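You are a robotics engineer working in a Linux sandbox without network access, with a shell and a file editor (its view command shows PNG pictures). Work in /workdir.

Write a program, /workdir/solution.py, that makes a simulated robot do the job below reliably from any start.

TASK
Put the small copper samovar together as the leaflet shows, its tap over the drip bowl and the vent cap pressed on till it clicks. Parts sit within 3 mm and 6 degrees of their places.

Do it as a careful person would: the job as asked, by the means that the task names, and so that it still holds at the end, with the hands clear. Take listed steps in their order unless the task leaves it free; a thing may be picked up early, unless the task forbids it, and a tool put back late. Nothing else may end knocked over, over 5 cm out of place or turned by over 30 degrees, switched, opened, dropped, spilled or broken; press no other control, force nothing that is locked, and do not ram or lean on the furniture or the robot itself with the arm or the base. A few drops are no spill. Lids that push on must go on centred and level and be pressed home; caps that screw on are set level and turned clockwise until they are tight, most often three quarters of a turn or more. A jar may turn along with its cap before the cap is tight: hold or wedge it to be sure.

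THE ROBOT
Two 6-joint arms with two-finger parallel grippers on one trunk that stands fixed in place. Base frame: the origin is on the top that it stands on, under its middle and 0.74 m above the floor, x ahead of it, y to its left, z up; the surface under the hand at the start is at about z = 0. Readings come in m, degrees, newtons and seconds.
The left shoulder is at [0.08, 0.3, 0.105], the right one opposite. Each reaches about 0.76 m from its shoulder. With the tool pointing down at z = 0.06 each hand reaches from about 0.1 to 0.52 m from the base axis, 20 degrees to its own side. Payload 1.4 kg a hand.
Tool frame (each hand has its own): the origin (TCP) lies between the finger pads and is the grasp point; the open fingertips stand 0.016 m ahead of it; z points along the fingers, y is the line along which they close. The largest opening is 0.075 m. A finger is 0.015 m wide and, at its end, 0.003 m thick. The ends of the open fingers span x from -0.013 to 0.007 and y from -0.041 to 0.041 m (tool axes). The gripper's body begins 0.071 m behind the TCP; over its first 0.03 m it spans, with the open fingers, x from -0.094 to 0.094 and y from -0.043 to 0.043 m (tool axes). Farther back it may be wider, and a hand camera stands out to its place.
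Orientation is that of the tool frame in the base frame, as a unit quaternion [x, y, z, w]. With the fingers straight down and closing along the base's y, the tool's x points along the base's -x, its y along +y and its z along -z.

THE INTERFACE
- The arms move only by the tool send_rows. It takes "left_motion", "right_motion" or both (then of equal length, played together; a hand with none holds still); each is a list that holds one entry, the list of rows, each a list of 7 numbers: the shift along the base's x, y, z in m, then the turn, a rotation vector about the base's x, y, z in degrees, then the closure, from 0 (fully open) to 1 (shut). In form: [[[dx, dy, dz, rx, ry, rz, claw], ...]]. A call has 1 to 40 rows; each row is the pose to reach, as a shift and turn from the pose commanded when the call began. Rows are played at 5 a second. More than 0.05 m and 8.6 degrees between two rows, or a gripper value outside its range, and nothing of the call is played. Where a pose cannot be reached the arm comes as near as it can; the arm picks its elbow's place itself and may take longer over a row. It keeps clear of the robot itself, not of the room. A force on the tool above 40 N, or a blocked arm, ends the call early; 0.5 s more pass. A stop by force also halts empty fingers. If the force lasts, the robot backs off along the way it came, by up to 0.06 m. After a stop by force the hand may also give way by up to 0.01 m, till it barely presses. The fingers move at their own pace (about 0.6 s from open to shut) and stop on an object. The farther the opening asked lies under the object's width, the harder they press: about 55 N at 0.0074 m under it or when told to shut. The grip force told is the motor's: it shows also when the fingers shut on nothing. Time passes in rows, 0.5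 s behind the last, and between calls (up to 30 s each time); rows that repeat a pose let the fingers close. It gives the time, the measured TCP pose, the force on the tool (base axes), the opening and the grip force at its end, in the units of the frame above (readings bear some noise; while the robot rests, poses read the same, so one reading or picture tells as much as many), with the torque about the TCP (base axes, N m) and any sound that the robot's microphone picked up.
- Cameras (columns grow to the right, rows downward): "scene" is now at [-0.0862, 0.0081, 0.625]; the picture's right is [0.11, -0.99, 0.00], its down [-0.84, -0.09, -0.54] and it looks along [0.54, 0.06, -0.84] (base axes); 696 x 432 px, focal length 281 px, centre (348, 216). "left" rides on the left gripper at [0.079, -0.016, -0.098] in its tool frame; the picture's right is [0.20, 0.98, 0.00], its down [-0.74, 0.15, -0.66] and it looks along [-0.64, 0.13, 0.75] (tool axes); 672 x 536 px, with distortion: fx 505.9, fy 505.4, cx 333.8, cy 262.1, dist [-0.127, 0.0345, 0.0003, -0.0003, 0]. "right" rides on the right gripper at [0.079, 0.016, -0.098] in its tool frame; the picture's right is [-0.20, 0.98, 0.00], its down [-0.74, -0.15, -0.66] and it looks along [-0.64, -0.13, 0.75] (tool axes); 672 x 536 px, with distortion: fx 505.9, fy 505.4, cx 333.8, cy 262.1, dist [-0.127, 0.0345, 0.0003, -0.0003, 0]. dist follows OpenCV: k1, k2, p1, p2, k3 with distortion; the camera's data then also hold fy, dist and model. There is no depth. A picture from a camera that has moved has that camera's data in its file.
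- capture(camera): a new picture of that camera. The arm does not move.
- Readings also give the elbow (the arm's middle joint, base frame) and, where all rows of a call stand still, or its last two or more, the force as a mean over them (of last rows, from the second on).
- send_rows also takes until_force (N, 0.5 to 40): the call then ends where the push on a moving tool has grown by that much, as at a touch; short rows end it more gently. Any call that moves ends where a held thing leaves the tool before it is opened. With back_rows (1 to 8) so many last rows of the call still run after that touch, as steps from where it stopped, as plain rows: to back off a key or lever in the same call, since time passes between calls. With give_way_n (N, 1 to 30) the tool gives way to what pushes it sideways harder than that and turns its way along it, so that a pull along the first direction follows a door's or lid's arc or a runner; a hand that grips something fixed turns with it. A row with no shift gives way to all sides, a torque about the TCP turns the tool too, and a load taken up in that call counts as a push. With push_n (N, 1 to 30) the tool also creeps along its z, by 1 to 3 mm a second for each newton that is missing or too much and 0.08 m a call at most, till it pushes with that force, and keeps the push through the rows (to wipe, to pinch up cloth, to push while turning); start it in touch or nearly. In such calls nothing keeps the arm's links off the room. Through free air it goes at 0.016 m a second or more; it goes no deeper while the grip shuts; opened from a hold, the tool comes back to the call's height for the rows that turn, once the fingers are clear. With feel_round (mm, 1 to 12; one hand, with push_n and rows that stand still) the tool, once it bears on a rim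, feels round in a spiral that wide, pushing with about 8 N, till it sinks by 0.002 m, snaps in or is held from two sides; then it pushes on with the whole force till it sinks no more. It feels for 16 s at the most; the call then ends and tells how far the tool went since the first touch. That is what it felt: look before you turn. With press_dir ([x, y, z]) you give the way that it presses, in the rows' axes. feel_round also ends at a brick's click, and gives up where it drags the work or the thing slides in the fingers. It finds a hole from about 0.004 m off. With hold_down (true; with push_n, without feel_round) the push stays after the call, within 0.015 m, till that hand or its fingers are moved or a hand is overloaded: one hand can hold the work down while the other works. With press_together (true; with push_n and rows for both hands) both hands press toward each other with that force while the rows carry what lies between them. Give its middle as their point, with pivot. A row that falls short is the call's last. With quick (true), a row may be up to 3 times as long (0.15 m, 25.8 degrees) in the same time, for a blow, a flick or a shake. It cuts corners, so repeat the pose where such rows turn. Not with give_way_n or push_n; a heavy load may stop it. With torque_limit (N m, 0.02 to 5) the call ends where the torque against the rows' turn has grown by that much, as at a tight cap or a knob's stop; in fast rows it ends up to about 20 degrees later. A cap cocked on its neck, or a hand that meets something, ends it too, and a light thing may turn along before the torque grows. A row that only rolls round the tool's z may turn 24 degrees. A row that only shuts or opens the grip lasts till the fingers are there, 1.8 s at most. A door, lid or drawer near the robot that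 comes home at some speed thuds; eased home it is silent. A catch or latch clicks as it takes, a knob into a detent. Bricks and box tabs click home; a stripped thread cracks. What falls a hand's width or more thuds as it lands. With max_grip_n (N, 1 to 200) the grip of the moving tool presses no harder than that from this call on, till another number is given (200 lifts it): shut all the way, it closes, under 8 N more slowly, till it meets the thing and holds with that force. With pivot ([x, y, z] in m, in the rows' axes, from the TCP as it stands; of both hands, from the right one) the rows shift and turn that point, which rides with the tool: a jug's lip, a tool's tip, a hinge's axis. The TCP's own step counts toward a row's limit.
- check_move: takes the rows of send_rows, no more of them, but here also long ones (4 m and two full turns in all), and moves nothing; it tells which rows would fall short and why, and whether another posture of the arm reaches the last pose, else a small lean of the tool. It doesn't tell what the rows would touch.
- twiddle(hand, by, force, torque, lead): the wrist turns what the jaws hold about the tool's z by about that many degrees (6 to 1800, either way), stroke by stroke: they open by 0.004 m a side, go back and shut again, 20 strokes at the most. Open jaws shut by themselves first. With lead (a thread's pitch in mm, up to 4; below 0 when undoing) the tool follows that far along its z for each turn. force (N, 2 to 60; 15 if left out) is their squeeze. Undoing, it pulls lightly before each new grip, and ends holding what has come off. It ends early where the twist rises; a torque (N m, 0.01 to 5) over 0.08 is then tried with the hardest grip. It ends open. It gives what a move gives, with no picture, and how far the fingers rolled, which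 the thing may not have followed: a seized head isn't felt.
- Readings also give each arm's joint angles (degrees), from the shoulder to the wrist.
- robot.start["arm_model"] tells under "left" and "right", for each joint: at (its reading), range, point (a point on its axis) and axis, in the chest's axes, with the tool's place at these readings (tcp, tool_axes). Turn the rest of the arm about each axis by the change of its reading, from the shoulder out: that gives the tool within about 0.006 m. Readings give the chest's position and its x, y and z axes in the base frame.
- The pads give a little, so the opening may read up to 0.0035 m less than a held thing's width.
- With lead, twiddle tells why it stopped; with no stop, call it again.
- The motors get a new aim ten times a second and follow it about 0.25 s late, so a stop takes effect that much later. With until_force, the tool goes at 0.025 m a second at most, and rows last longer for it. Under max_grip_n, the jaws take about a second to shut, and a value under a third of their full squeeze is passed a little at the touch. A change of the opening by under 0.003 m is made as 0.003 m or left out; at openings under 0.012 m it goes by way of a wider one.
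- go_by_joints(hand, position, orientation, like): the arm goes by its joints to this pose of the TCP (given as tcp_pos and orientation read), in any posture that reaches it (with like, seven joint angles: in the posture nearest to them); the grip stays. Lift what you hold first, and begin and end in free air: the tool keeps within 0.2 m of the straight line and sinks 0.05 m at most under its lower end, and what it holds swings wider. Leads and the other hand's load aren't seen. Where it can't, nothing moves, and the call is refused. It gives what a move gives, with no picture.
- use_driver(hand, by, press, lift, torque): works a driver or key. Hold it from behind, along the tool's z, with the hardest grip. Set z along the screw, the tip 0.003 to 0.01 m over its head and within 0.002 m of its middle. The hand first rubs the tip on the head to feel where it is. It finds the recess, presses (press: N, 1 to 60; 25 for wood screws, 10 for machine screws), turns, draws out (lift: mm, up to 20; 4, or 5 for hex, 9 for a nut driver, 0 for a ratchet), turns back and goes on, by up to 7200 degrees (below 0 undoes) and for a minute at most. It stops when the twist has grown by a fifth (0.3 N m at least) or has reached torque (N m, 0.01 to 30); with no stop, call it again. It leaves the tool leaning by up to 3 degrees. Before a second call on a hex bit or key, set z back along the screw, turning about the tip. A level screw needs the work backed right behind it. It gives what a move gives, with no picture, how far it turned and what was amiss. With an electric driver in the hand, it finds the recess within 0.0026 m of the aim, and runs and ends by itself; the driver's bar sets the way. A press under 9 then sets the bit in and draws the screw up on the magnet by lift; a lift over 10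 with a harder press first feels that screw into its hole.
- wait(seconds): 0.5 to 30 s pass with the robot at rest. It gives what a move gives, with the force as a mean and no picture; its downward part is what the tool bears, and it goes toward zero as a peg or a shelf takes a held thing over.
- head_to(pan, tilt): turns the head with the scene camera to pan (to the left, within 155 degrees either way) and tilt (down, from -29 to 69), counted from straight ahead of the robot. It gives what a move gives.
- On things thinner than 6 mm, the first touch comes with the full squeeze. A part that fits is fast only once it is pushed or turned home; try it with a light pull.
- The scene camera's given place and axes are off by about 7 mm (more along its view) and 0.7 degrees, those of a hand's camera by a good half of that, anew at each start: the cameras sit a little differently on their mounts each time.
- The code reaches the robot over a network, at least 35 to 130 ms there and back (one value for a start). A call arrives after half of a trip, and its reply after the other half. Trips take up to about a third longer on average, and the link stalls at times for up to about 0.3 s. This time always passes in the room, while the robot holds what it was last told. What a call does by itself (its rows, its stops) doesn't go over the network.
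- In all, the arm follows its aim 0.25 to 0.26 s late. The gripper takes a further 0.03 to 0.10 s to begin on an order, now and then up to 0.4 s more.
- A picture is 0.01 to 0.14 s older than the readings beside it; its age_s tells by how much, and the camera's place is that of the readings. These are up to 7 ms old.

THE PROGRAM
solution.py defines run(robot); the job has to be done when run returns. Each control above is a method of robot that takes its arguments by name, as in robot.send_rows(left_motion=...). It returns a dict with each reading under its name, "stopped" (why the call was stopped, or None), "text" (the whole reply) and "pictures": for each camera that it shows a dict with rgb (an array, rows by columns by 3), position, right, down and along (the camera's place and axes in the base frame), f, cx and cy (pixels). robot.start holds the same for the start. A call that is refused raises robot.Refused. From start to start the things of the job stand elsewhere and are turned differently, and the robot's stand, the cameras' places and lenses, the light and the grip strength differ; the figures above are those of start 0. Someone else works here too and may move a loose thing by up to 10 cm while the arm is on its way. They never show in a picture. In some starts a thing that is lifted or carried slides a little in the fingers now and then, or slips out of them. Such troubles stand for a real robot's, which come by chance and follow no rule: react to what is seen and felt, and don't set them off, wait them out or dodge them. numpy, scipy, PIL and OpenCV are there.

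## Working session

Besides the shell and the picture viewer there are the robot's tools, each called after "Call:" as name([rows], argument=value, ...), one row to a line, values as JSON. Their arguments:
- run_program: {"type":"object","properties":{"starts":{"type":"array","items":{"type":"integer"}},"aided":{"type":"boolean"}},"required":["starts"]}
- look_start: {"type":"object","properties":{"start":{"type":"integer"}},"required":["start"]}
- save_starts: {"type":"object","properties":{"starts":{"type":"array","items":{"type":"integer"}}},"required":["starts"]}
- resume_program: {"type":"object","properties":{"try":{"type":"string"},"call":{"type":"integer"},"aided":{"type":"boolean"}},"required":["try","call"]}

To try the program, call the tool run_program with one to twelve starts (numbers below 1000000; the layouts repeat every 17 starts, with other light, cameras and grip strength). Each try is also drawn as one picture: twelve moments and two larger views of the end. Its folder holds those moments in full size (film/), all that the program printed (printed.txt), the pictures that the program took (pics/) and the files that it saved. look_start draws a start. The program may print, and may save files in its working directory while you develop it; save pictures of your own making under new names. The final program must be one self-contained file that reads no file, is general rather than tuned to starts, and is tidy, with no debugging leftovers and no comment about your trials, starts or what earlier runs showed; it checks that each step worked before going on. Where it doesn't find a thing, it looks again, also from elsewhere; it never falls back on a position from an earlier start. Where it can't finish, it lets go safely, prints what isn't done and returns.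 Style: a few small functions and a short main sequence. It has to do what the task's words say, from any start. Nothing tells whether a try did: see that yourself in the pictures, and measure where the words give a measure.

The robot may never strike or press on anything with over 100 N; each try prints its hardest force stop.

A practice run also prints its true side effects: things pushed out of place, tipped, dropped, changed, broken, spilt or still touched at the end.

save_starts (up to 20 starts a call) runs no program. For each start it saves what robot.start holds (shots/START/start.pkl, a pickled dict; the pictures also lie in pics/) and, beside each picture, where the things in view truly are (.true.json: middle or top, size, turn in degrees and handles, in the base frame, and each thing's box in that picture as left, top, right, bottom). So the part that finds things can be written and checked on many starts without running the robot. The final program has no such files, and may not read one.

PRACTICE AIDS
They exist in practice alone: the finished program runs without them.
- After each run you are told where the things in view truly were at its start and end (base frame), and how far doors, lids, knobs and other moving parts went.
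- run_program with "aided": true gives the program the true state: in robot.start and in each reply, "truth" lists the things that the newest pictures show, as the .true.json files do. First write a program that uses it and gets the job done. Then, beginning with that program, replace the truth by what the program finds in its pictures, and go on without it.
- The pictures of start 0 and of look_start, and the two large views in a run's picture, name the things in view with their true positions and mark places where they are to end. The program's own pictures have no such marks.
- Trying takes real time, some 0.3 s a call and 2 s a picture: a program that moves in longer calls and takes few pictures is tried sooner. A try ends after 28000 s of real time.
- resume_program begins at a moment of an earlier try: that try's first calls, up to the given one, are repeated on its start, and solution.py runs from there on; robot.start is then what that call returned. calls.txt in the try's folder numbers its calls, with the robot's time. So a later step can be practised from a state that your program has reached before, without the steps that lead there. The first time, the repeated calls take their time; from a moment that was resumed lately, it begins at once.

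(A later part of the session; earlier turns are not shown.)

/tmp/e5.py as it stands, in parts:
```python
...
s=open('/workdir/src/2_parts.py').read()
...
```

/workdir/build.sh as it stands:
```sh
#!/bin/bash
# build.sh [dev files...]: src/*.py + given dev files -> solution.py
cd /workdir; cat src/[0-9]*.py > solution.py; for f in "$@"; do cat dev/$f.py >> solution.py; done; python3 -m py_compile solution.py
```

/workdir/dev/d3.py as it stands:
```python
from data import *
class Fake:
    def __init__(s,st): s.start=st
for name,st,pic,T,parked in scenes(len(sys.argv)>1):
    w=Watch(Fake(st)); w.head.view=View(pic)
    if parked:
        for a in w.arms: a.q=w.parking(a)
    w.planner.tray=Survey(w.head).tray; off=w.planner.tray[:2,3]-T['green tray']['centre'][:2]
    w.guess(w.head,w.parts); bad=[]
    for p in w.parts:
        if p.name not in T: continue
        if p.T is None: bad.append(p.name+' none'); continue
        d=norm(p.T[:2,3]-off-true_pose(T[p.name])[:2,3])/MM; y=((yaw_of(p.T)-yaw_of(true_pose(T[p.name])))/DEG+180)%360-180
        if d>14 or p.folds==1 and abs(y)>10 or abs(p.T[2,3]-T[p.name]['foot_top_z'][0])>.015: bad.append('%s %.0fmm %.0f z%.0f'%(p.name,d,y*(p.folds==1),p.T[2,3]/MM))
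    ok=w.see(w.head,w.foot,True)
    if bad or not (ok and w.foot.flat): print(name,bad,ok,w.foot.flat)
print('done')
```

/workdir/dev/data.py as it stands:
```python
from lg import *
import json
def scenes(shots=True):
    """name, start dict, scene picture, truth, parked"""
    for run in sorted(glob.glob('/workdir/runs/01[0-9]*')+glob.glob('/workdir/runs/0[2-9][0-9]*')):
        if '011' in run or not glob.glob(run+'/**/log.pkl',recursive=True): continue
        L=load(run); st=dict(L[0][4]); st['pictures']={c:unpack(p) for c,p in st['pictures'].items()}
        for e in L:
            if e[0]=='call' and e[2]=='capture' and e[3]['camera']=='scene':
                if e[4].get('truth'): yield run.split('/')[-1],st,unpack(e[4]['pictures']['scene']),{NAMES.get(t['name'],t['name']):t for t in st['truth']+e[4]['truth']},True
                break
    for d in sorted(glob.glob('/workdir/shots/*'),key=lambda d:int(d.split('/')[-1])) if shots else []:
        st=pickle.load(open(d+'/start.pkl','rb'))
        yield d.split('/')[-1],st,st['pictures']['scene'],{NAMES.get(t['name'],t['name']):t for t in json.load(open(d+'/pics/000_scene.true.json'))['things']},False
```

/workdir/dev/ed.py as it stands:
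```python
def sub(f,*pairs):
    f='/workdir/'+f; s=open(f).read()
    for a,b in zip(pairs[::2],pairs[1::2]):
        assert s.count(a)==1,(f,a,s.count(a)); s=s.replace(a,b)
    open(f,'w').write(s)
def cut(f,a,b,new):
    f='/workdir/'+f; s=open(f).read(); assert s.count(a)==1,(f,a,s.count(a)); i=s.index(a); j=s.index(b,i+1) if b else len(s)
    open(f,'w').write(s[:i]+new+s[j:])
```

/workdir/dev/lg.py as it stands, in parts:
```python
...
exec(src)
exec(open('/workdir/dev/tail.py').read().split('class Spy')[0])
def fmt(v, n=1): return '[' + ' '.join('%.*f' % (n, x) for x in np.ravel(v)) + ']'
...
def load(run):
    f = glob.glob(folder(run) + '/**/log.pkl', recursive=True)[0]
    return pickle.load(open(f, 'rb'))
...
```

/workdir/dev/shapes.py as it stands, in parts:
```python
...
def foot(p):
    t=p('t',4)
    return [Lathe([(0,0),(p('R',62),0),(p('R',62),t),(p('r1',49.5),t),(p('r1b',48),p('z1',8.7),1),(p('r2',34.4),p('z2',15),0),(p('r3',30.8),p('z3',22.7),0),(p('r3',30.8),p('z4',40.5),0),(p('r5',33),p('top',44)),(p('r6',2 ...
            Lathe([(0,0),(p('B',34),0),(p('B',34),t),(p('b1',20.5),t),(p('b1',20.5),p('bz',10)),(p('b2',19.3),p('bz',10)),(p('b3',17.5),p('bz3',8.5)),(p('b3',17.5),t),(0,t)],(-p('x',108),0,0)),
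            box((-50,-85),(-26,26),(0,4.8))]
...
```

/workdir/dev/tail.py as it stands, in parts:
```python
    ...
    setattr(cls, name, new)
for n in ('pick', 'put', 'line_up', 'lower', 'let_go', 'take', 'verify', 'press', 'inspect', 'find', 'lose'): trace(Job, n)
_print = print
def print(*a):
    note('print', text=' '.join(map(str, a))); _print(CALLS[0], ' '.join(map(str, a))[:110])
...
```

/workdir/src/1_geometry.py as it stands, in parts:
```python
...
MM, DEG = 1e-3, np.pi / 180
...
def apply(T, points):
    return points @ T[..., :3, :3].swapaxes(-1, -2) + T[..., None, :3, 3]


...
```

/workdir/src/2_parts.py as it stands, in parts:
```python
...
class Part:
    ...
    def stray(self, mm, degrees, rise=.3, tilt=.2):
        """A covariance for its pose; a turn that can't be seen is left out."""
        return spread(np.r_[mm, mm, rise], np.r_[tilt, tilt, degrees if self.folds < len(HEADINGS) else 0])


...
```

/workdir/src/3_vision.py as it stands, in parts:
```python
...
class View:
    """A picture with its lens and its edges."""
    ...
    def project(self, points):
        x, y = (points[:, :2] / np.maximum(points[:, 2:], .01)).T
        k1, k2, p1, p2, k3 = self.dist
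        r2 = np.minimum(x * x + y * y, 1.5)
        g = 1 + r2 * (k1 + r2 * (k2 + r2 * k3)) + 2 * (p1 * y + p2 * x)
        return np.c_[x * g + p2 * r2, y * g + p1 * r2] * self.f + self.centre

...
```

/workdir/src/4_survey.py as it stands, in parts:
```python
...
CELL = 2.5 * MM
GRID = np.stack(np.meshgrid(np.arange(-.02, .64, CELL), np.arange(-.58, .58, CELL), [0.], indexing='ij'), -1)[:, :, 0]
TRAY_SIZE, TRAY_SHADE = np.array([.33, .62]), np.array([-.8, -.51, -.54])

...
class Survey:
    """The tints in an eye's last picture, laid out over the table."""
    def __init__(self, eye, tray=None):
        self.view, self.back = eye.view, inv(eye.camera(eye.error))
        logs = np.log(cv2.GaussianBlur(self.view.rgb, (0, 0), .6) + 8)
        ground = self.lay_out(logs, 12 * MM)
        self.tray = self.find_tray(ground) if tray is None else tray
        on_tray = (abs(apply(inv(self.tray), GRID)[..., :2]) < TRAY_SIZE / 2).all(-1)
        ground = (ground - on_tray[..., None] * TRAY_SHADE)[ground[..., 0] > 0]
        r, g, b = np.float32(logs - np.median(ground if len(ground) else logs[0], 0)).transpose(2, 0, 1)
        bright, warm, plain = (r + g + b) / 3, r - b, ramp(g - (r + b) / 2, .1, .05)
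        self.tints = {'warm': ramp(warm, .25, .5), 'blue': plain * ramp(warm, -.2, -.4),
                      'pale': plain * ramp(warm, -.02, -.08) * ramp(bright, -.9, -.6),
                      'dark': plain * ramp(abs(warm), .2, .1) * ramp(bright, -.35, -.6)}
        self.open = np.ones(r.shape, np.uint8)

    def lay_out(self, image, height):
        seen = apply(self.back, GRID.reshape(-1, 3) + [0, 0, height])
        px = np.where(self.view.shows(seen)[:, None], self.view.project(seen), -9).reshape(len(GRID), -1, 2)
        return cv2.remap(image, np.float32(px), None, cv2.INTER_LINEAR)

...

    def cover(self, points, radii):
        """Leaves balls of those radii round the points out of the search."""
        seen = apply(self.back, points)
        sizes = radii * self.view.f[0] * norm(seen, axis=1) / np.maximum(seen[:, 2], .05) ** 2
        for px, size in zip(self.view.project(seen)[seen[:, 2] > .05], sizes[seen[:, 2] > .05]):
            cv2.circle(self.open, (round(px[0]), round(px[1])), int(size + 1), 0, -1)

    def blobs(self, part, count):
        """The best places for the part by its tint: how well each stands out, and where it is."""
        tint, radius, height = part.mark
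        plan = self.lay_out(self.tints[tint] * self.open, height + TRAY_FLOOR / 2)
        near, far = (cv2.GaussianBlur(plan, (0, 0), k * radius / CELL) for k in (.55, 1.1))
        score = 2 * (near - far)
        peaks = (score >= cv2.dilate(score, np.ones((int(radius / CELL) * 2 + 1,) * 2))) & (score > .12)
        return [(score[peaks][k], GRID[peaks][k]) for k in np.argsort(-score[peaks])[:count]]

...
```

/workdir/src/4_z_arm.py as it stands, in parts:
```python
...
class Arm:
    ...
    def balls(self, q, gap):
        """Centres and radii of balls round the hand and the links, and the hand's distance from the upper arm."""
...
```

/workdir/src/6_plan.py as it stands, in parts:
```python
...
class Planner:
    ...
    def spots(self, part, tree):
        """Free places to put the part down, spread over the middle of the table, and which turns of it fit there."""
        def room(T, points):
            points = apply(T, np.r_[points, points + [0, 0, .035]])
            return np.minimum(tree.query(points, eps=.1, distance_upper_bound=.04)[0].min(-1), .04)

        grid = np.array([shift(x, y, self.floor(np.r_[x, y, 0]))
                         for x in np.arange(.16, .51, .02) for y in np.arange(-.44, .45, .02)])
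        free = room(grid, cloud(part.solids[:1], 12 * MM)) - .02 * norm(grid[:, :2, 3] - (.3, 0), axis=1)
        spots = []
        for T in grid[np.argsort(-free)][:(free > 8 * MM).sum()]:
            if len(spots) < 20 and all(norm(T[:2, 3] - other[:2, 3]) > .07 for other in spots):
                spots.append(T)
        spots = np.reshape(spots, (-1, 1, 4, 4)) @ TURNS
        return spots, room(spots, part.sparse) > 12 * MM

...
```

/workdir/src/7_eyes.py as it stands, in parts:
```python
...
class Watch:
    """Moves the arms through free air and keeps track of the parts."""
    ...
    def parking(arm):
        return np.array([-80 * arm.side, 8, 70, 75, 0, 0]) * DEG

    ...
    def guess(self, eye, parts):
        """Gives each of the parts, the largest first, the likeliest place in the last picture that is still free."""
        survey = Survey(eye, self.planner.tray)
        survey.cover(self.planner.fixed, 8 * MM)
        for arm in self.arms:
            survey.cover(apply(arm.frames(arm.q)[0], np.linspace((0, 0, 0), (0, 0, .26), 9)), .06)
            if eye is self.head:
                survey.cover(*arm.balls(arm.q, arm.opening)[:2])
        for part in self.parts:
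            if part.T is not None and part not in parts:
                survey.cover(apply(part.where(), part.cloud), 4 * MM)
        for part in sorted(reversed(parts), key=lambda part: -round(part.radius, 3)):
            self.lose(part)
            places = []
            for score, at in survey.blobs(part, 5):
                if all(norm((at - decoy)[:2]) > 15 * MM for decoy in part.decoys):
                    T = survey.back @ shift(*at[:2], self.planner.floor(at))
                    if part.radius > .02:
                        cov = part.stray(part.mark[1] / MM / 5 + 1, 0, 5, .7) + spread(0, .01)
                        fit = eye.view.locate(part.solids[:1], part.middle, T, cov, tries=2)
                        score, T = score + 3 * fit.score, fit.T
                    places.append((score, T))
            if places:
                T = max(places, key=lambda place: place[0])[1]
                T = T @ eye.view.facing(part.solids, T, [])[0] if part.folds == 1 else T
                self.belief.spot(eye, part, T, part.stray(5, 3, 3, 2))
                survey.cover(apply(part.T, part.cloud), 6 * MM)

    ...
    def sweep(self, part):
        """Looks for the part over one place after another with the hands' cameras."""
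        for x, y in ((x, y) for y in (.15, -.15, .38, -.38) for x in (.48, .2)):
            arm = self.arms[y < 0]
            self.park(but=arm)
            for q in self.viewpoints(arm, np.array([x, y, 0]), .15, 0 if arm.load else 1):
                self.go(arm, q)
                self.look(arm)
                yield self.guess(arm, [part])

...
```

Call:
run_program(starts=[33,32,28,26,25,20], aided=true)

```text
start 33: the program ran to its end; ended at 127 s after 52 calls; force stops 0; side effects: none; picture: runs/015_start33/film.png
truly, at the start (base frame, m): iron grate middle [0.164, 0.068, 0.012], turned 0.0 degrees; copper samovar tank middle [0.429, 0.3, 0.07], turned -90.0 degrees; brass tap key middle [0.501, 0.104, 0.028], turned 68.0 degrees; copper samovar lid middle [0.46, -0.03, 0.02], turned -90.0 degrees; brass crown middle [0.526, -0.235, 0.018], turned 88.0 degrees; small white teapot middle [0.154, -0.046, 0.028], turned -106.0 degrees; steel tea infuser middle [0.3, 0.219, 0.026], turned -169.0 degrees; small teapot lid middle [0.339, -0.266, 0.013], turned 136.0 degrees; brass vent cap middle [0.571, -0.073, 0.008], turned 84.0 degrees; samovar foot middle [0.36, 0.11, 0.028], turned -90.0 degrees; green tray middle [0.38, 0.11, 0.01], turned -90.0 degrees; samovar leaflet middle [0.698, 0.115, 0.193], turned -91.0 degrees
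truly, at the end (base frame, m): iron grate middle [0.164, 0.068, 0.012], turned 0.0 degrees; brass drip bowl middle [0.231, 0.471, 0.013], turned 179.0 degrees; copper samovar tank middle [0.429, 0.3, 0.07], turned -90.0 degrees; brass tap key middle [0.501, 0.104, 0.028], turned 68.0 degrees; copper samovar lid middle [0.46, -0.03, 0.02], turned -90.0 degrees; brass crown middle [0.526, -0.235, 0.018], turned 88.0 degrees; small white teapot middle [0.154, -0.046, 0.028], turned -106.0 degrees; steel tea infuser middle [0.3, 0.219, 0.026], turned -169.0 degrees; small teapot lid middle [0.339, -0.266, 0.013], turned 136.0 degrees; brass vent cap middle [0.571, -0.073, 0.008], turned 84.0 degrees
Traceback (most recent call last):
  File "solution.py", line 1516, in run
    try: _run(Spy(robot))
         ~~~~^^^^^^^^^^^^
  File "solution.py", line 1434, in run
    job.get_ready()
    ~~~~~~~~~~~~~^^
  File "solution.py", line 1254, in get_ready
    self.search()
    ~~~~~~~~~~~^^
  File "solution.py", line 1206, in search
    pushed = [(self.foot, self.foot.stray(30, 8, 0, 0))] * (part.seated and part.radius > .05)
             ~~~~~~~~~~~~~~~~~~~~~~~~~~~~~~~~~~~~~~~~~~~~^~~~~~~~~~~~~~~~~~~~~~~~~~~~~~~~~~~~~
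TypeError: can't multiply sequence by non-int of type 'numpy.bool'
52 calls 52 cpu 25 clock 126.7

start 32: the program ran to its end; ended at 111 s after 49 calls; force stops 0; side effects: none; picture: runs/015_start32/film.png
truly, at the start (base frame, m): iron grate middle [0.161, 0.168, 0.012], turned -102.0 degrees; brass drip bowl middle [0.334, 0.339, 0.019], turned -10.0 degrees; copper samovar tank middle [0.475, 0.362, 0.07], turned 95.0 degrees; brass tap key middle [0.151, 0.246, 0.022], turned 142.0 degrees; copper samovar lid middle [0.387, -0.035, 0.02], turned 88.0 degrees; brass crown middle [0.337, -0.285, 0.018], turned 146.0 degrees; small white teapot middle [0.16, 0.002, 0.028], turned 107.0 degrees; steel tea infuser middle [0.476, 0.234, 0.026], turned -178.0 degrees; small teapot lid middle [0.437, -0.265, 0.013], turned -166.0 degrees; brass vent cap middle [0.365, -0.181, 0.015], turned 41.0 degrees; samovar foot middle [0.36, 0.11, 0.028], turned -90.0 degrees; green tray middle [0.38, 0.11, 0.01], turned -90.0 degrees; samovar leaflet middle [0.692, 0.101, 0.193], turned -91.0 degrees
truly, at the end (base frame, m): iron grate middle [0.161, 0.168, 0.012], turned -102.0 degrees; brass drip bowl middle [0.334, 0.339, 0.019], turned -10.0 degrees; copper samovar tank middle [0.475, 0.362, 0.07], turned 95.0 degrees; brass tap key middle [0.151, 0.246, 0.022], turned 142.0 degrees; copper samovar lid middle [0.387, -0.035, 0.02], turned 88.0 degrees; brass crown middle [0.337, -0.285, 0.018], turned 146.0 degrees; small white teapot middle [0.16, 0.002, 0.028], turned 107.0 degrees; steel tea infuser middle [0.476, 0.234, 0.026], turned -178.0 degrees; small teapot lid middle [0.437, -0.265, 0.013], turned -166.0 degrees; brass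 vent cap middle [0.365, -0.181, 0.015], turned 41.0 degrees
Traceback (most recent call last):
  File "solution.py", line 1516, in run
    try: _run(Spy(robot))
         ~~~~^^^^^^^^^^^^
  File "solution.py", line 1434, in run
    job.get_ready()
    ~~~~~~~~~~~~~^^
  File "solution.py", line 1253, in get_ready
    self.find(part)
    ~~~~~~~~~^^^^^^
  File "solution.py", line 1500, in new
    r = old(self, *a, **k)
  File "solution.py", line 1225, in find
    for _ in chain([None], (self.search() for _ in range(4)), self.sweep(part)):
             ~~~~~^^^^^^^^^^^^^^^^^^^^^^^^^^^^^^^^^^^^^^^^^^^^^^^^^^^^^^^^^^^^^
  File "solution.py", line 1225, in <genexpr>
    for _ in chain([None], (self.search() for _ in range(4)), self.sweep(part)):
                            ~~~~~~~~~~~^^
  File "solution.py", line 1206, in search
    pushed = [(self.foot, self.foot.stray(30, 8, 0, 0))] * (part.seated and part.radius > .05)
             ~~~~~~~~~~~~~~~~~~~~~~~~~~~~~~~~~~~~~~~~~~~~^~~~~~~~~~~~~~~~~~~~~~~~~~~~~~~~~~~~~
TypeError: can't multiply sequence by non-int of type 'numpy.bool'
49 calls 49 cpu 24 clock 110.5

start 28: the program ran to its end; ended at 122 s after 47 calls; force stops 0; side effects: none; picture: runs/015_start28/film.png
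truly, at the start (base frame, m): iron grate middle [0.3, 0.11, 0.018], turned -94.0 degrees; brass drip bowl middle [0.285, 0.187, 0.019], turned 138.0 degrees; copper samovar tank middle [0.455, 0.19, 0.07], turned -88.0 degrees; brass tap key middle [0.555, -0.137, 0.022], turned 19.0 degrees; copper samovar lid middle [0.46, -0.13, 0.02], turned -90.0 degrees; brass crown middle [0.353, -0.365, 0.018], turned -66.0 degrees; small white teapot middle [0.345, -0.205, 0.034], turned -90.0 degrees; steel tea infuser middle [0.151, 0.157, 0.02], turned 138.0 degrees; small teapot lid middle [0.117, -0.069, 0.013], turned -176.0 degrees; brass vent cap middle [0.494, 0.002, 0.015], turned -140.0 degrees; samovar foot middle [0.36, 0.01, 0.028], turned -90.0 degrees; green tray middle [0.38, 0.01, 0.01], turned -90.0 degrees; samovar leaflet middle [0.692, -0.006, 0.193], turned -92.0 degrees
truly, at the end (base frame, m): iron grate middle [0.3, 0.11, 0.018], turned -94.0 degrees; brass drip bowl middle [0.285, 0.187, 0.019], turned 138.0 degrees; copper samovar tank middle [0.455, 0.19, 0.07], turned -88.0 degrees; brass tap key middle [0.555, -0.137, 0.022], turned 19.0 degrees; copper samovar lid middle [0.46, -0.13, 0.02], turned -90.0 degrees; brass crown middle [0.353, -0.365, 0.018], turned -66.0 degrees; small white teapot middle [0.345, -0.205, 0.034], turned -90.0 degrees; steel tea infuser middle [0.151, 0.157, 0.02], turned 138.0 degrees; small teapot lid middle [0.117, -0.069, 0.013], turned -176.0 degrees; brass vent cap middle [0.494, 0.002, 0.015], turned -140.0 degrees
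Traceback (most recent call last):
  File "solution.py", line 1516, in run
    try: _run(Spy(robot))
         ~~~~^^^^^^^^^^^^
  File "solution.py", line 1434, in run
    job.get_ready()
    ~~~~~~~~~~~~~^^
  File "solution.py", line 1254, in get_ready
    self.search()
    ~~~~~~~~~~~^^
  File "solution.py", line 1206, in search
    pushed = [(self.foot, self.foot.stray(30, 8, 0, 0))] * (part.seated and part.radius > .05)
             ~~~~~~~~~~~~~~~~~~~~~~~~~~~~~~~~~~~~~~~~~~~~^~~~~~~~~~~~~~~~~~~~~~~~~~~~~~~~~~~~~
TypeError: can't multiply sequence by non-int of type 'numpy.bool'
47 calls 47 cpu 28 clock 121.8

start 26: the program ran to its end; ended at 125 s after 54 calls; force stops 0; side effects: none; picture: runs/015_start26/film.png
truly, at the start (base frame, m): iron grate middle [0.292, 0.153, 0.018], turned -77.0 degrees; brass drip bowl middle [0.229, 0.356, 0.013], turned 31.0 degrees; copper samovar tank middle [0.462, 0.27, 0.07], turned -63.0 degrees; brass tap key middle [0.517, -0.023, 0.028], turned -168.0 degrees; copper samovar lid middle [0.46, -0.13, 0.02], turned -90.0 degrees; brass crown middle [0.325, -0.371, 0.018], turned -21.0 degrees; small white teapot middle [0.345, -0.205, 0.034], turned -90.0 degrees; steel tea infuser middle [0.168, 0.099, 0.02], turned 39.0 degrees; small teapot lid middle [0.144, -0.191, 0.013], turned 22.0 degrees; brass vent cap middle [0.502, -0.228, 0.015], turned -92.0 degrees; samovar foot middle [0.36, 0.01, 0.028], turned -90.0 degrees; green tray middle [0.38, 0.01, 0.01], turned -90.0 degrees; samovar leaflet middle [0.696, -0.002, 0.193], turned -93.0 degrees
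truly, at the end (base frame, m): iron grate middle [0.292, 0.153, 0.018], turned -77.0 degrees; brass drip bowl middle [0.229, 0.356, 0.013], turned 31.0 degrees; copper samovar tank middle [0.462, 0.27, 0.07], turned -63.0 degrees; brass tap key middle [0.517, -0.023, 0.028], turned -168.0 degrees; copper samovar lid middle [0.46, -0.13, 0.02], turned -90.0 degrees; brass crown middle [0.325, -0.371, 0.018], turned -21.0 degrees; small white teapot middle [0.345, -0.205, 0.034], turned -90.0 degrees; steel tea infuser middle [0.168, 0.099, 0.02], turned 39.0 degrees; small teapot lid middle [0.144, -0.191, 0.013], turned 22.0 degrees; brass vent cap middle [0.502, -0.228, 0.015], turned -92.0 degrees
Traceback (most recent call last):
  File "solution.py", line 1516, in run
    try: _run(Spy(robot))
         ~~~~^^^^^^^^^^^^
  File "solution.py", line 1434, in run
    job.get_ready()
    ~~~~~~~~~~~~~^^
  File "solution.py", line 1254, in get_ready
    self.search()
    ~~~~~~~~~~~^^
  File "solution.py", line 1206, in search
    pushed = [(self.foot, self.foot.stray(30, 8, 0, 0))] * (part.seated and part.radius > .05)
             ~~~~~~~~~~~~~~~~~~~~~~~~~~~~~~~~~~~~~~~~~~~~^~~~~~~~~~~~~~~~~~~~~~~~~~~~~~~~~~~~~
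TypeError: can't multiply sequence by non-int of type 'numpy.bool'
54 calls 54 cpu 25 clock 125.4

start 25: the program ran to its end; ended at 123 s after 50 calls; force stops 0; side effects: none; picture: runs/015_start25/film.png
truly, at the start (base frame, m): iron grate middle [0.143, -0.022, 0.012], turned 117.0 degrees; brass drip bowl middle [0.28, 0.365, 0.013], turned 57.0 degrees; copper samovar tank middle [0.459, 0.202, 0.07], turned -7.0 degrees; brass tap key middle [0.045, -0.078, 0.022], turned 0.0 degrees; copper samovar lid middle [0.46, -0.13, 0.02], turned -90.0 degrees; brass crown middle [0.45, -0.247, 0.024], turned 149.0 degrees; small white teapot middle [0.345, -0.205, 0.034], turned -90.0 degrees; steel tea infuser middle [0.297, 0.183, 0.026], turned -90.0 degrees; small teapot lid middle [0.562, -0.184, 0.016], turned -180.0 degrees; brass vent cap middle [0.194, -0.22, 0.009], turned -15.0 degrees; samovar foot middle [0.36, 0.01, 0.028], turned -90.0 degrees; green tray middle [0.38, 0.01, 0.01], turned -90.0 degrees; samovar leaflet middle [0.698, -0.015, 0.193], turned -90.0 degrees
truly, at the end (base frame, m): iron grate middle [0.143, -0.022, 0.012], turned 117.0 degrees; brass drip bowl middle [0.28, 0.365, 0.013], turned 57.0 degrees; copper samovar tank middle [0.459, 0.202, 0.07], turned -7.0 degrees; brass tap key middle [0.045, -0.078, 0.022], turned 0.0 degrees; copper samovar lid middle [0.46, -0.13, 0.02], turned -90.0 degrees; brass crown middle [0.45, -0.247, 0.024], turned 149.0 degrees; small white teapot middle [0.345, -0.205, 0.034], turned -90.0 degrees; steel tea infuser middle [0.297, 0.183, 0.026], turned -90.0 degrees; small teapot lid middle [0.562, -0.184, 0.016], turned -180.0 degrees; brass vent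 cap middle [0.194, -0.22, 0.009], turned -15.0 degrees
Traceback (most recent call last):
  File "solution.py", line 1516, in run
    try: _run(Spy(robot))
         ~~~~^^^^^^^^^^^^
  File "solution.py", line 1434, in run
    job.get_ready()
    ~~~~~~~~~~~~~^^
  File "solution.py", line 1254, in get_ready
    self.search()
    ~~~~~~~~~~~^^
  File "solution.py", line 1206, in search
    pushed = [(self.foot, self.foot.stray(30, 8, 0, 0))] * (part.seated and part.radius > .05)
             ~~~~~~~~~~~~~~~~~~~~~~~~~~~~~~~~~~~~~~~~~~~~^~~~~~~~~~~~~~~~~~~~~~~~~~~~~~~~~~~~~
TypeError: can't multiply sequence by non-int of type 'numpy.bool'
50 calls 50 cpu 23 clock 122.4

start 20: the program ran to its end; ended at 105 s after 43 calls; force stops 0; side effects: none; picture: runs/015_start20/film.png
truly, at the start (base frame, m): iron grate middle [0.439, -0.043, 0.018], turned 56.0 degrees; brass drip bowl middle [0.12, -0.068, 0.013], turned -91.0 degrees; copper samovar tank middle [0.442, 0.091, 0.07], turned -92.0 degrees; copper samovar lid middle [0.46, -0.33, 0.02], turned -90.0 degrees; brass crown middle [0.481, -0.454, 0.024], turned -54.0 degrees; small white teapot middle [0.335, -0.567, 0.028], turned 54.0 degrees; steel tea infuser middle [0.308, -0.056, 0.026], turned -41.0 degrees; small teapot lid middle [0.112, -0.452, 0.013], turned 101.0 degrees; brass vent cap middle [0.144, -0.121, 0.009], turned 89.0 degrees; samovar foot middle [0.36, -0.19, 0.028], turned -90.0 degrees; green tray middle [0.38, -0.19, 0.01], turned -90.0 degrees; samovar leaflet middle [0.7, -0.185, 0.193], turned -89.0 degrees
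truly, at the end (base frame, m): iron grate middle [0.439, -0.043, 0.018], turned 56.0 degrees; brass drip bowl middle [0.12, -0.068, 0.013], turned -91.0 degrees; copper samovar tank middle [0.442, 0.091, 0.07], turned -92.0 degrees; brass tap key middle [0.139, -0.369, 0.022], turned 89.0 degrees; copper samovar lid middle [0.46, -0.33, 0.02], turned -90.0 degrees; brass crown middle [0.481, -0.454, 0.024], turned -54.0 degrees; small white teapot middle [0.335, -0.567, 0.028], turned 54.0 degrees; steel tea infuser middle [0.308, -0.056, 0.026], turned -41.0 degrees; brass vent cap middle [0.144, -0.121, 0.009], turned 89.0 degrees; brass weight of 500 g middle [0.25, 0.6, 0.039], turned 90.0 degrees; brass weight of 200 g middle [0.25, 0.658, 0.031], turned 90.0 degrees
Traceback (most recent call last):
  File "solution.py", line 1516, in run
    try: _run(Spy(robot))
         ~~~~^^^^^^^^^^^^
  File "solution.py", line 1434, in run
    job.get_ready()
    ~~~~~~~~~~~~~^^
  File "solution.py", line 1253, in get_ready
    self.find(part)
    ~~~~~~~~~^^^^^^
  File "solution.py", line 1500, in new
    r = old(self, *a, **k)
  File "solution.py", line 1225, in find
    for _ in chain([None], (self.search() for _ in range(4)), self.sweep(part)):
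             ~~~~~^^^^^^^^^^^^^^^^^^^^^^^^^^^^^^^^^^^^^^^^^^^^^^^^^^^^^^^^^^^^^
  File "solution.py", line 1225, in <genexpr>
    for _ in chain([None], (self.search() for _ in range(4)), self.sweep(part)):
                            ~~~~~~~~~~~^^
  File "solution.py", line 1206, in search
    pushed = [(self.foot, self.foot.stray(30, 8, 0, 0))] * (part.seated and part.radius > .05)
             ~~~~~~~~~~~~~~~~~~~~~~~~~~~~~~~~~~~~~~~~~~~~^~~~~~~~~~~~~~~~~~~~~~~~~~~~~~~~~~~~~
TypeError: can't multiply sequence by non-int of type 'numpy.bool'
43 calls 43 cpu 19 clock 104.8
```

```bash
cd /workdir/dev && OMP_NUM_THREADS=1 python3 -c "
from data import *
S={name:pic for name,st,pic,T,parked in scenes(False)}
ims=[S[k]['rgb'] for k in ('015_start20','015_start32','015_start33','015_start25')]
cv2.imwrite('/tmp/s.png',np.vstack([np.hstack(ims[0:2]),np.hstack(ims[2:4])])[...,::-1])
L=load('015_start20'); print([fmt(e[3]['tool'][:3,3]/MM,0) for e in L if e[2]=='play'][:2])
"; OMP_NUM_THREADS=1 python3 d3.py; for r in 20 32; do echo == $r; python3 lg.py 015_start$r see | grep -E "MAKEOUT|>|lose" | cut -c1-150; done
```

```text
['[120 647 242]', '[120 -649 243]']
012_start8 ['tap key 199mm -0 z0', 'vent cap 204mm -0 z0'] True True
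015_start20 ['tap key 845mm -0 z0', 'teapot lid 488mm 0 z-2'] True True
015_start32 ['infuser 874mm 0 z2'] True True
015_start33 ['lid 6mm -168 z4'] True True
done
== 20
8 >lose foot
8 >lose tank
8 >lose teapot
8 >lose lid
8 >lose crown
8 >lose drip bowl
8 >lose teapot lid
8 >lose infuser
8 >lose grate
8 >lose tap key
8 >lose vent cap
8  see s foot  ok 0.74 inn [-0.2 0.2 0.2] [0 -0 -0] MAKEOUT e-t [14.2 13.4 0.8] tilt 1/0 yaw -0/0
11  see l grate  ok 0.70 inn [-12.1 -0.9 0.6] [0 0 0] MAKEOUT e-t [8.2 7.3 -1.8] tilt 0/0
13  see l infuser  ok 0.60 inn [-10.7 -6.3 4.0] [0 -1 0] MAKEOUT e-t [6.3 8.2 -1.8] tilt 1/0
17  see l vent cap  FAIL 0.00 inn [0.0 0.0 0.0] [-0 -0 0] MAKEOUT e-t [8.5 16.6 -2.2] tilt 0/0
23  see r lid  ok 0.79 inn [5.4 2.2 -0.4] [-0 -0 1] MAKEOUT e-t [21.8 15.4 -2.2] tilt 0/0 yaw 0/0
31 >find drip bowl
31 >inspect drip bowl
33  see r drip bowl  ok 0.65 inn [-4.1 -11.3 5.5] [1 1 0] MAKEOUT e-t [8.8 3.8 -0.1] tilt 1/0
33  see r teapot lid  FAIL 0.10 inn [-1.4 7.7 6.1] [-0 13 -0] MAKEOUT e-t [-62.0 501.2 -3.5] tilt 0/0
33  see r vent cap  ok 0.57 inn [3.8 -12.6 1.0] [-1 -0 0] MAKEOUT e-t [11.4 4.0 -1.2] tilt 1/0
33 >find tank
33 >inspect tank
35  see r tank  ok 0.67 inn [-17.2 -0.8 -1.5] [-0 0 0] MAKEOUT e-t [2.1 15.6 0.6] tilt 0/0 yaw -0/-2
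35 >find tap key
35 >inspect tap key
39  see l tap key  FAIL 0.27 inn [-5.3 1.3 -0.1] [-12 -9 1] MAKEOUT e-t [237.2 832.5 1.2] tilt 0/0 yaw -1/179
41  see l tap key  FAIL 0.23 inn [4.6 -7.4 -9.3] [-2 1 166] MAKEOUT e-t [237.2 832.5 1.2] tilt 0/0 yaw -1/179
42 >lose tap key
== 32
8 >lose foot
8 >lose tank
8 >lose teapot
8 >lose lid
8 >lose crown
8 >lose drip bowl
8 >lose teapot lid
8 >lose infuser
8 >lose grate
8 >lose tap key
8 >lose vent cap
8  see s foot  ok 0.70 inn [0.7 0.2 -1.1] [-0 0 -0] MAKEOUT e-t [5.1 -3.4 -5.7] tilt 0/0 yaw -0/0
10  see l lid  FAIL 0.74 inn [-2.2 0.5 -3.6] [0 -0 -0] MAKEOUT e-t [8.9 -4.1 2.5] tilt 0/0 yaw 180/178
10  see l vent cap  ok 0.58 inn [4.2 2.4 -6.3] [-0 -0 0] MAKEOUT e-t [10.2 -2.6 0.5] tilt 1/0
12  see l drip bowl  ok 0.57 inn [2.4 -5.4 -4.4] [-0 -0 0] MAKEOUT e-t [7.3 -11.9 1.8] tilt 1/0
17  see l teapot  FAIL 0.00 inn [-0.0 0.0 0.0] [0 0 -0] MAKEOUT e-t [7.1 -1.0 2.0] tilt 0/0 yaw -164/-163
20  see l tank  FAIL 0.36 inn [3.6 0.6 0.3] [-1 -1 0] MAKEOUT e-t [7.5 1.1 -0.4] tilt 0/0 yaw -176/-175
25  see r lid  ok 0.73 inn [3.4 -1.0 -2.1] [0 -0 -1] MAKEOUT e-t [8.4 2.8 0.1] tilt 0/0 yaw 176/178
33 >find grate
33 >inspect grate
35  see r grate  ok 0.74 inn [2.8 10.0 -8.6] [-0 1 -0] MAKEOUT e-t [14.1 7.1 -7.0] tilt 0/0
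35  see r tap key  ok 0.52 inn [6.7 8.1 -3.5] [1 1 46] MAKEOUT e-t [15.7 2.8 0.4] tilt 1/0 yaw 47/-128
35 >find tank
35 >inspect tank
37  see r tank  ok 0.54 inn [1.1 -0.8 -0.9] [-0 -0 -0] MAKEOUT e-t [11.5 3.8 -1.3] tilt 0/0 yaw -176/-175
37 >find crown
37 >inspect crown
39  see r crown  ok 0.63 inn [-5.2 -3.0 -4.4] [-1 1 -0] MAKEOUT e-t [9.5 -0.3 1.0] tilt 1/0
39  see r teapot lid  ok 0.61 inn [-0.1 -5.9 -9.1] [-0 -0 -0] MAKEOUT e-t [11.0 -1.5 -0.9] tilt 1/0
39 >find teapot
39 >inspect teapot
41  see r teapot  ok 0.56 inn [2.0 -3.5 -0.2] [-0 -1 -0] MAKEOUT e-t [12.6 0.9 1.0] tilt 0/0 yaw -164/-163
41 >find infuser
41 >inspect infuser
44  see r infuser  FAIL 0.15 inn [-3.6 -5.9 11.4] [0 0 0] MAKEOUT e-t [-441.7 -752.0 -1.3] tilt 1/0
47  see r infuser  FAIL 0.12 inn [6.2 -7.8 0.7] [-1 11 0] MAKEOUT e-t [-441.7 -752.0 -1.3] tilt 1/0
48 >lose infuser
```

View /tmp/s.png

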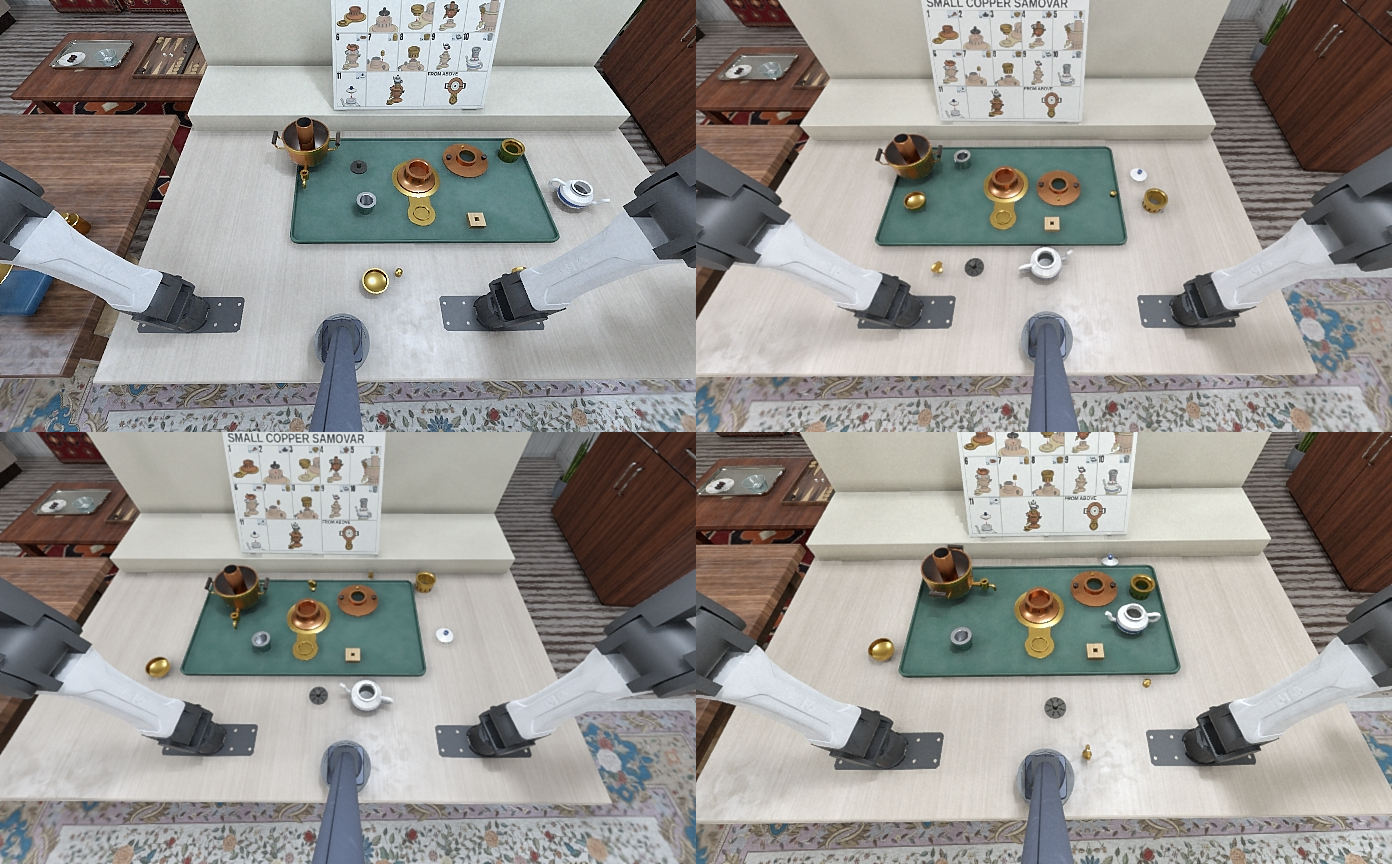

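```bash
cd /workdir/dev && python3 - <<'E'
from ed import *
sub('src/4_survey.py',"np.arange(-.58, .58, CELL)","np.arange(-.75, .75, CELL)",
"""        on_tray = (abs(apply(inv(self.tray), GRID)[..., :2]) < TRAY_SIZE / 2).all(-1)
        ground = (ground - on_tray[..., None] * TRAY_SHADE)[ground[..., 0] > 0]
""","""        off_middle = abs(apply(inv(self.tray), GRID)[..., :2])
        self.on_table = off_middle[..., 1] < TABLE_REACH
        shade = (off_middle < TRAY_SIZE / 2).all(-1)[..., None] * TRAY_SHADE
        ground = (ground - shade)[self.on_table & (ground[..., 0] > 0)]
""",
"        self.open = np.ones(r.shape, np.uint8)\n","",
"TRAY_SIZE, TRAY_SHADE = np.array([.33, .62]), np.array([-.8, -.51, -.54])","TRAY_SIZE, TRAY_SHADE, TABLE_REACH = np.array([.33, .62]), np.array([-.8, -.51, -.54]), .53",
"self.tints[tint] * self.open","self.tints[tint]",
"& (score > .12)\n","\n        peaks &= self.on_table & (score > .2)\n")
sub('src/4_survey.py',"* 2))) \n","* 2)))\n")
cut('src/4_survey.py',"    def cover(","    def blobs",'''    def cover(self, points, radii, but=None):
        """Leaves balls of those radii round the points out of the search, for all tints but one."""
        seen, mask = apply(self.back, points), np.ones(self.view.size[::-1], np.uint8)
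        sizes = radii * self.view.f[0] * norm(seen, axis=1) / np.maximum(seen[:, 2], .05) ** 2
        for px, size in zip(self.view.project(seen)[seen[:, 2] > .05], sizes[seen[:, 2] > .05]):
            cv2.circle(mask, (round(px[0]), round(px[1])), int(size + 1), 0, -1)
        for tint in self.tints.keys() - {but}:
            self.tints[tint] *= mask

''')
sub('src/7_eyes.py',"survey.cover(self.planner.fixed, 8 * MM)","survey.cover(self.planner.fixed, 18 * MM, but='warm')",
"9)), .06)","9)), .07, but='warm')","survey.cover(*arm.balls(arm.q, arm.opening)[:2])","survey.cover(*arm.balls(arm.q, arm.opening)[:2], but='warm')",
"[(self.foot, self.foot.stray(30, 8, 0, 0))] * (part.seated and part.radius > .05)","[(self.foot, self.foot.stray(30, 8, 0, 0))] if part.seated and part.radius > .05 else []",
"""        for x, y in ((x, y) for y in (.15, -.15, .38, -.38) for x in (.48, .2)):
""",
"""        middle = self.planner.tray[1, 3]
        behind_shoulders = [(.14, y) for y in (-.4, .4) if abs(y - middle) < TABLE_REACH]
        for x, y in behind_shoulders + [(x, middle + y) for y in (.13, -.13, .38, -.38) for x in (.48, .2)]:
""")
sub('src/6_plan.py',"for y in np.arange(-.44, .45, .02)])","for y in np.arange(-.44, .45, .02)\n                         if abs(y - self.tray[1, 3]) < .45])")
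sub('dev/tail.py',"'find', 'lose')","'find', 'search')")
E
OMP_NUM_THREADS=1 python3 d3.py; cd ..; ./build.sh tail
```

```text
012_start8 ['tap key 199mm -0 z0', 'vent cap 204mm -0 z0'] True True
015_start20 ['tap key 249mm -0 z0', 'vent cap 240mm -0 z6', 'teapot lid none'] True True
015_start32 ['infuser 185mm 0 z-0'] True True
015_start33 ['lid 6mm -168 z4'] True True
done
```

```bash
cd /workdir/dev && cat > d5.py <<'E'
from data import *
class Fake:
    def __init__(s,st): s.start=st
_b=Survey.blobs; KEEP=[]
def blobs(self,part,n):
    r=_b(self,part,n)
    if part.name==sys.argv[2]: print([(round(float(s),2),fmt(at[:2],3)) for s,at in r]); KEEP.append(self.lay_out(self.tints[part.mark[0]],.02)*255); KEEP.append(self.lay_out(self.view.rgb,.02))
    return r
Survey.blobs=blobs
for name,st,pic,T,parked in scenes(False):
    if name!=sys.argv[1]: continue
    w=Watch(Fake(st)); w.head.view=View(pic)
    for a in w.arms: a.q=w.parking(a)
    w.planner.tray=Survey(w.head).tray
    w.guess(w.head,w.parts); print(T[sys.argv[2]]['centre'])
cv2.imwrite('/tmp/m.png',np.uint8(np.hstack([np.dstack([KEEP[0]]*3),KEEP[1]]))[::-1,::-1,::-1])
E
OMP_NUM_THREADS=1 python3 d5.py 015_start32 infuser
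```

```text
[(0.57, '[0.637 -0.088]'), (0.5, '[0.637 0.072]'), (0.48, '[0.637 0.140]'), (0.47, '[0.637 -0.035]'), (0.46, '[0.637 0.007]')]
[0.476, 0.234, 0.026]
```

```bash
cd /workdir/dev && python3 - <<'E'
from ed import *
sub('src/4_survey.py',"""        off_middle = abs(apply(inv(self.tray), GRID)[..., :2])
        self.on_table = off_middle[..., 1] < TABLE_REACH
        shade = (off_middle < TRAY_SIZE / 2).all(-1)[..., None] * TRAY_SHADE
""","""        local = apply(inv(self.tray), GRID)[..., :2]
        self.on_table = (local[..., 0] < .21) & (abs(local[..., 1]) < TABLE_REACH)
        shade = (abs(local) < TRAY_SIZE / 2).all(-1)[..., None] * TRAY_SHADE
""")
E
OMP_NUM_THREADS=1 python3 d5.py 015_start32 infuser
```

```text
[(0.45, '[0.497 0.232]'), (0.27, '[0.052 -0.070]'), (0.21, '[-0.020 0.580]'), (0.21, '[0.002 -0.090]')]
[0.476, 0.234, 0.026]
```

View /tmp/m.png

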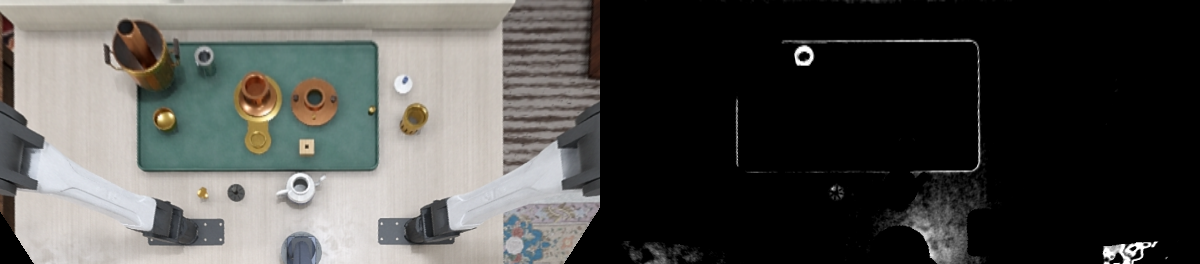

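```bash
cd /workdir && ./build.sh tail && echo ok
```

```text
ok
```

Call:
run_program(starts=[20], aided=true)

```text
start 20: the program ran to its end; ended at 176 s after 72 calls; force stops 0; side effects: none; picture: runs/016_start20/film.png
truly, at the start (base frame, m): iron grate middle [0.439, -0.043, 0.018], turned 56.0 degrees; brass drip bowl middle [0.12, -0.068, 0.013], turned -91.0 degrees; copper samovar tank middle [0.442, 0.091, 0.07], turned -92.0 degrees; copper samovar lid middle [0.46, -0.33, 0.02], turned -90.0 degrees; brass crown middle [0.481, -0.454, 0.024], turned -54.0 degrees; small white teapot middle [0.335, -0.567, 0.028], turned 54.0 degrees; steel tea infuser middle [0.308, -0.056, 0.026], turned -41.0 degrees; small teapot lid middle [0.112, -0.452, 0.013], turned 101.0 degrees; brass vent cap middle [0.144, -0.121, 0.009], turned 89.0 degrees; samovar foot middle [0.36, -0.19, 0.028], turned -90.0 degrees; green tray middle [0.38, -0.19, 0.01], turned -90.0 degrees; samovar leaflet middle [0.7, -0.185, 0.193], turned -89.0 degrees
truly, at the end (base frame, m): iron grate middle [0.439, -0.043, 0.018], turned 56.0 degrees; brass drip bowl middle [0.12, -0.068, 0.013], turned -91.0 degrees; copper samovar tank middle [0.442, 0.091, 0.07], turned -92.0 degrees; brass tap key middle [0.139, -0.369, 0.022], turned 89.0 degrees; copper samovar lid middle [0.46, -0.33, 0.02], turned -90.0 degrees; brass crown middle [0.481, -0.454, 0.024], turned -54.0 degrees; small white teapot middle [0.335, -0.567, 0.028], turned 54.0 degrees; steel tea infuser middle [0.308, -0.056, 0.026], turned -41.0 degrees; small teapot lid middle [0.112, -0.452, 0.013], turned 101.0 degrees; brass vent cap middle [0.144, -0.121, 0.009], turned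 89.0 degrees; brass weight of 500 g middle [0.25, 0.6, 0.039], turned 90.0 degrees
Traceback (most recent call last):
  File "solution.py", line 1523, in run
    try: _run(Spy(robot))
         ~~~~^^^^^^^^^^^^
  File "solution.py", line 1441, in run
    job.get_ready()
    ~~~~~~~~~~~~~^^
  File "solution.py", line 1260, in get_ready
    self.find(part)
    ~~~~~~~~~^^^^^^
  File "solution.py", line 1507, in new
    r = old(self, *a, **k)
  File "solution.py", line 1232, in find
    for _ in chain([None], (self.search() for _ in range(4)), self.sweep(part)):
             ~~~~~^^^^^^^^^^^^^^^^^^^^^^^^^^^^^^^^^^^^^^^^^^^^^^^^^^^^^^^^^^^^^
  File "solution.py", line 1222, in sweep
    arm = self.arms[y < 0]
          ~~~~~~~~~^^^^^^^
TypeError: list indices must be integers or slices, not numpy.bool
72 calls 72 cpu 31 clock 173.1
```

```bash
cd /workdir && sed -i 's/self.arms\[y < 0\]/self.arms[int(y < 0)]/' src/7_eyes.py && ./build.sh tail && cd dev && python3 lg.py 016_start20 see 30 | grep -E "MAKEOUT|>" | cut -c1-150
```

```text
31 >find drip bowl
31 >inspect drip bowl
33  see r drip bowl  ok 0.67 inn [-4.9 -11.6 6.2] [0 1 0] MAKEOUT e-t [7.5 3.3 -0.3] tilt 1/0
33  see r tap key  FAIL 0.21 inn [-0.1 5.9 7.3] [1 1 2] MAKEOUT e-t [6.7 266.7 -2.6] tilt 0/0 yaw -1/179
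33 >find tank
33 >inspect tank
35  see r tank  ok 0.66 inn [-19.1 -1.3 0.5] [-0 0 0] MAKEOUT e-t [1.1 15.4 0.6] tilt 0/0 yaw -0/-2
35 >find tap key
35 >inspect tap key
37  see r tap key  FAIL 0.24 inn [-31.0 14.6 15.3] [1 92 -1] MAKEOUT e-t [6.0 267.5 -2.5] tilt 0/0 yaw -1/179
40  see r tap key  FAIL 0.23 inn [-7.8 17.7 7.4] [45 81 -48] MAKEOUT e-t [4.7 267.4 -2.3] tilt 0/0 yaw -1/179
40  see r vent cap  FAIL 0.00 inn [-0.0 0.0 0.0] [-0 0 -0] MAKEOUT e-t [8.6 -235.7 -3.4] tilt 0/0
45  see l tap key  ok 0.53 inn [14.5 -4.2 13.5] [-127 3 122] MAKEOUT e-t [-2.8 266.2 -11.4] tilt 92/0 yaw 173/179
45 >find vent cap
45 >inspect vent cap
47 >search None
48 >inspect vent cap
50  see r crown  ok 0.76 inn [1.2 2.4 0.9] [-0 1 0] MAKEOUT e-t [18.6 9.9 -2.8] tilt 1/0
50  see r vent cap  FAIL 0.43 inn [9.0 21.3 13.4] [68 67 -72] MAKEOUT e-t [138.3 -189.2 6.1] tilt 0/0
52  see r vent cap  FAIL 0.37 inn [8.1 2.7 7.6] [128 0 -127] MAKEOUT e-t [138.8 -189.1 6.0] tilt 0/0
57  see l vent cap  FAIL 0.36 inn [-7.0 -4.9 4.1] [0 92 0] MAKEOUT e-t [139.3 -189.0 6.0] tilt 0/0
59  see l vent cap  FAIL 0.44 inn [-18.3 8.6 16.7] [-1 91 0] MAKEOUT e-t [139.0 -189.1 6.0] tilt 0/0
59 >search None
62 >inspect vent cap
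65  see r vent cap  ok 0.58 inn [1.9 0.7 1.1] [-0 0 -0] MAKEOUT e-t [6.0 4.8 1.0] tilt 0/0
65 >find teapot
65 >inspect teapot
67  see r teapot  ok 0.70 inn [-4.8 1.2 -1.6] [1 0 0] MAKEOUT e-t [17.4 7.9 1.1] tilt 0/0 yaw 144/144
67 >find teapot lid
67 >search None
69 >search None
70 >search None
71 >search None
```

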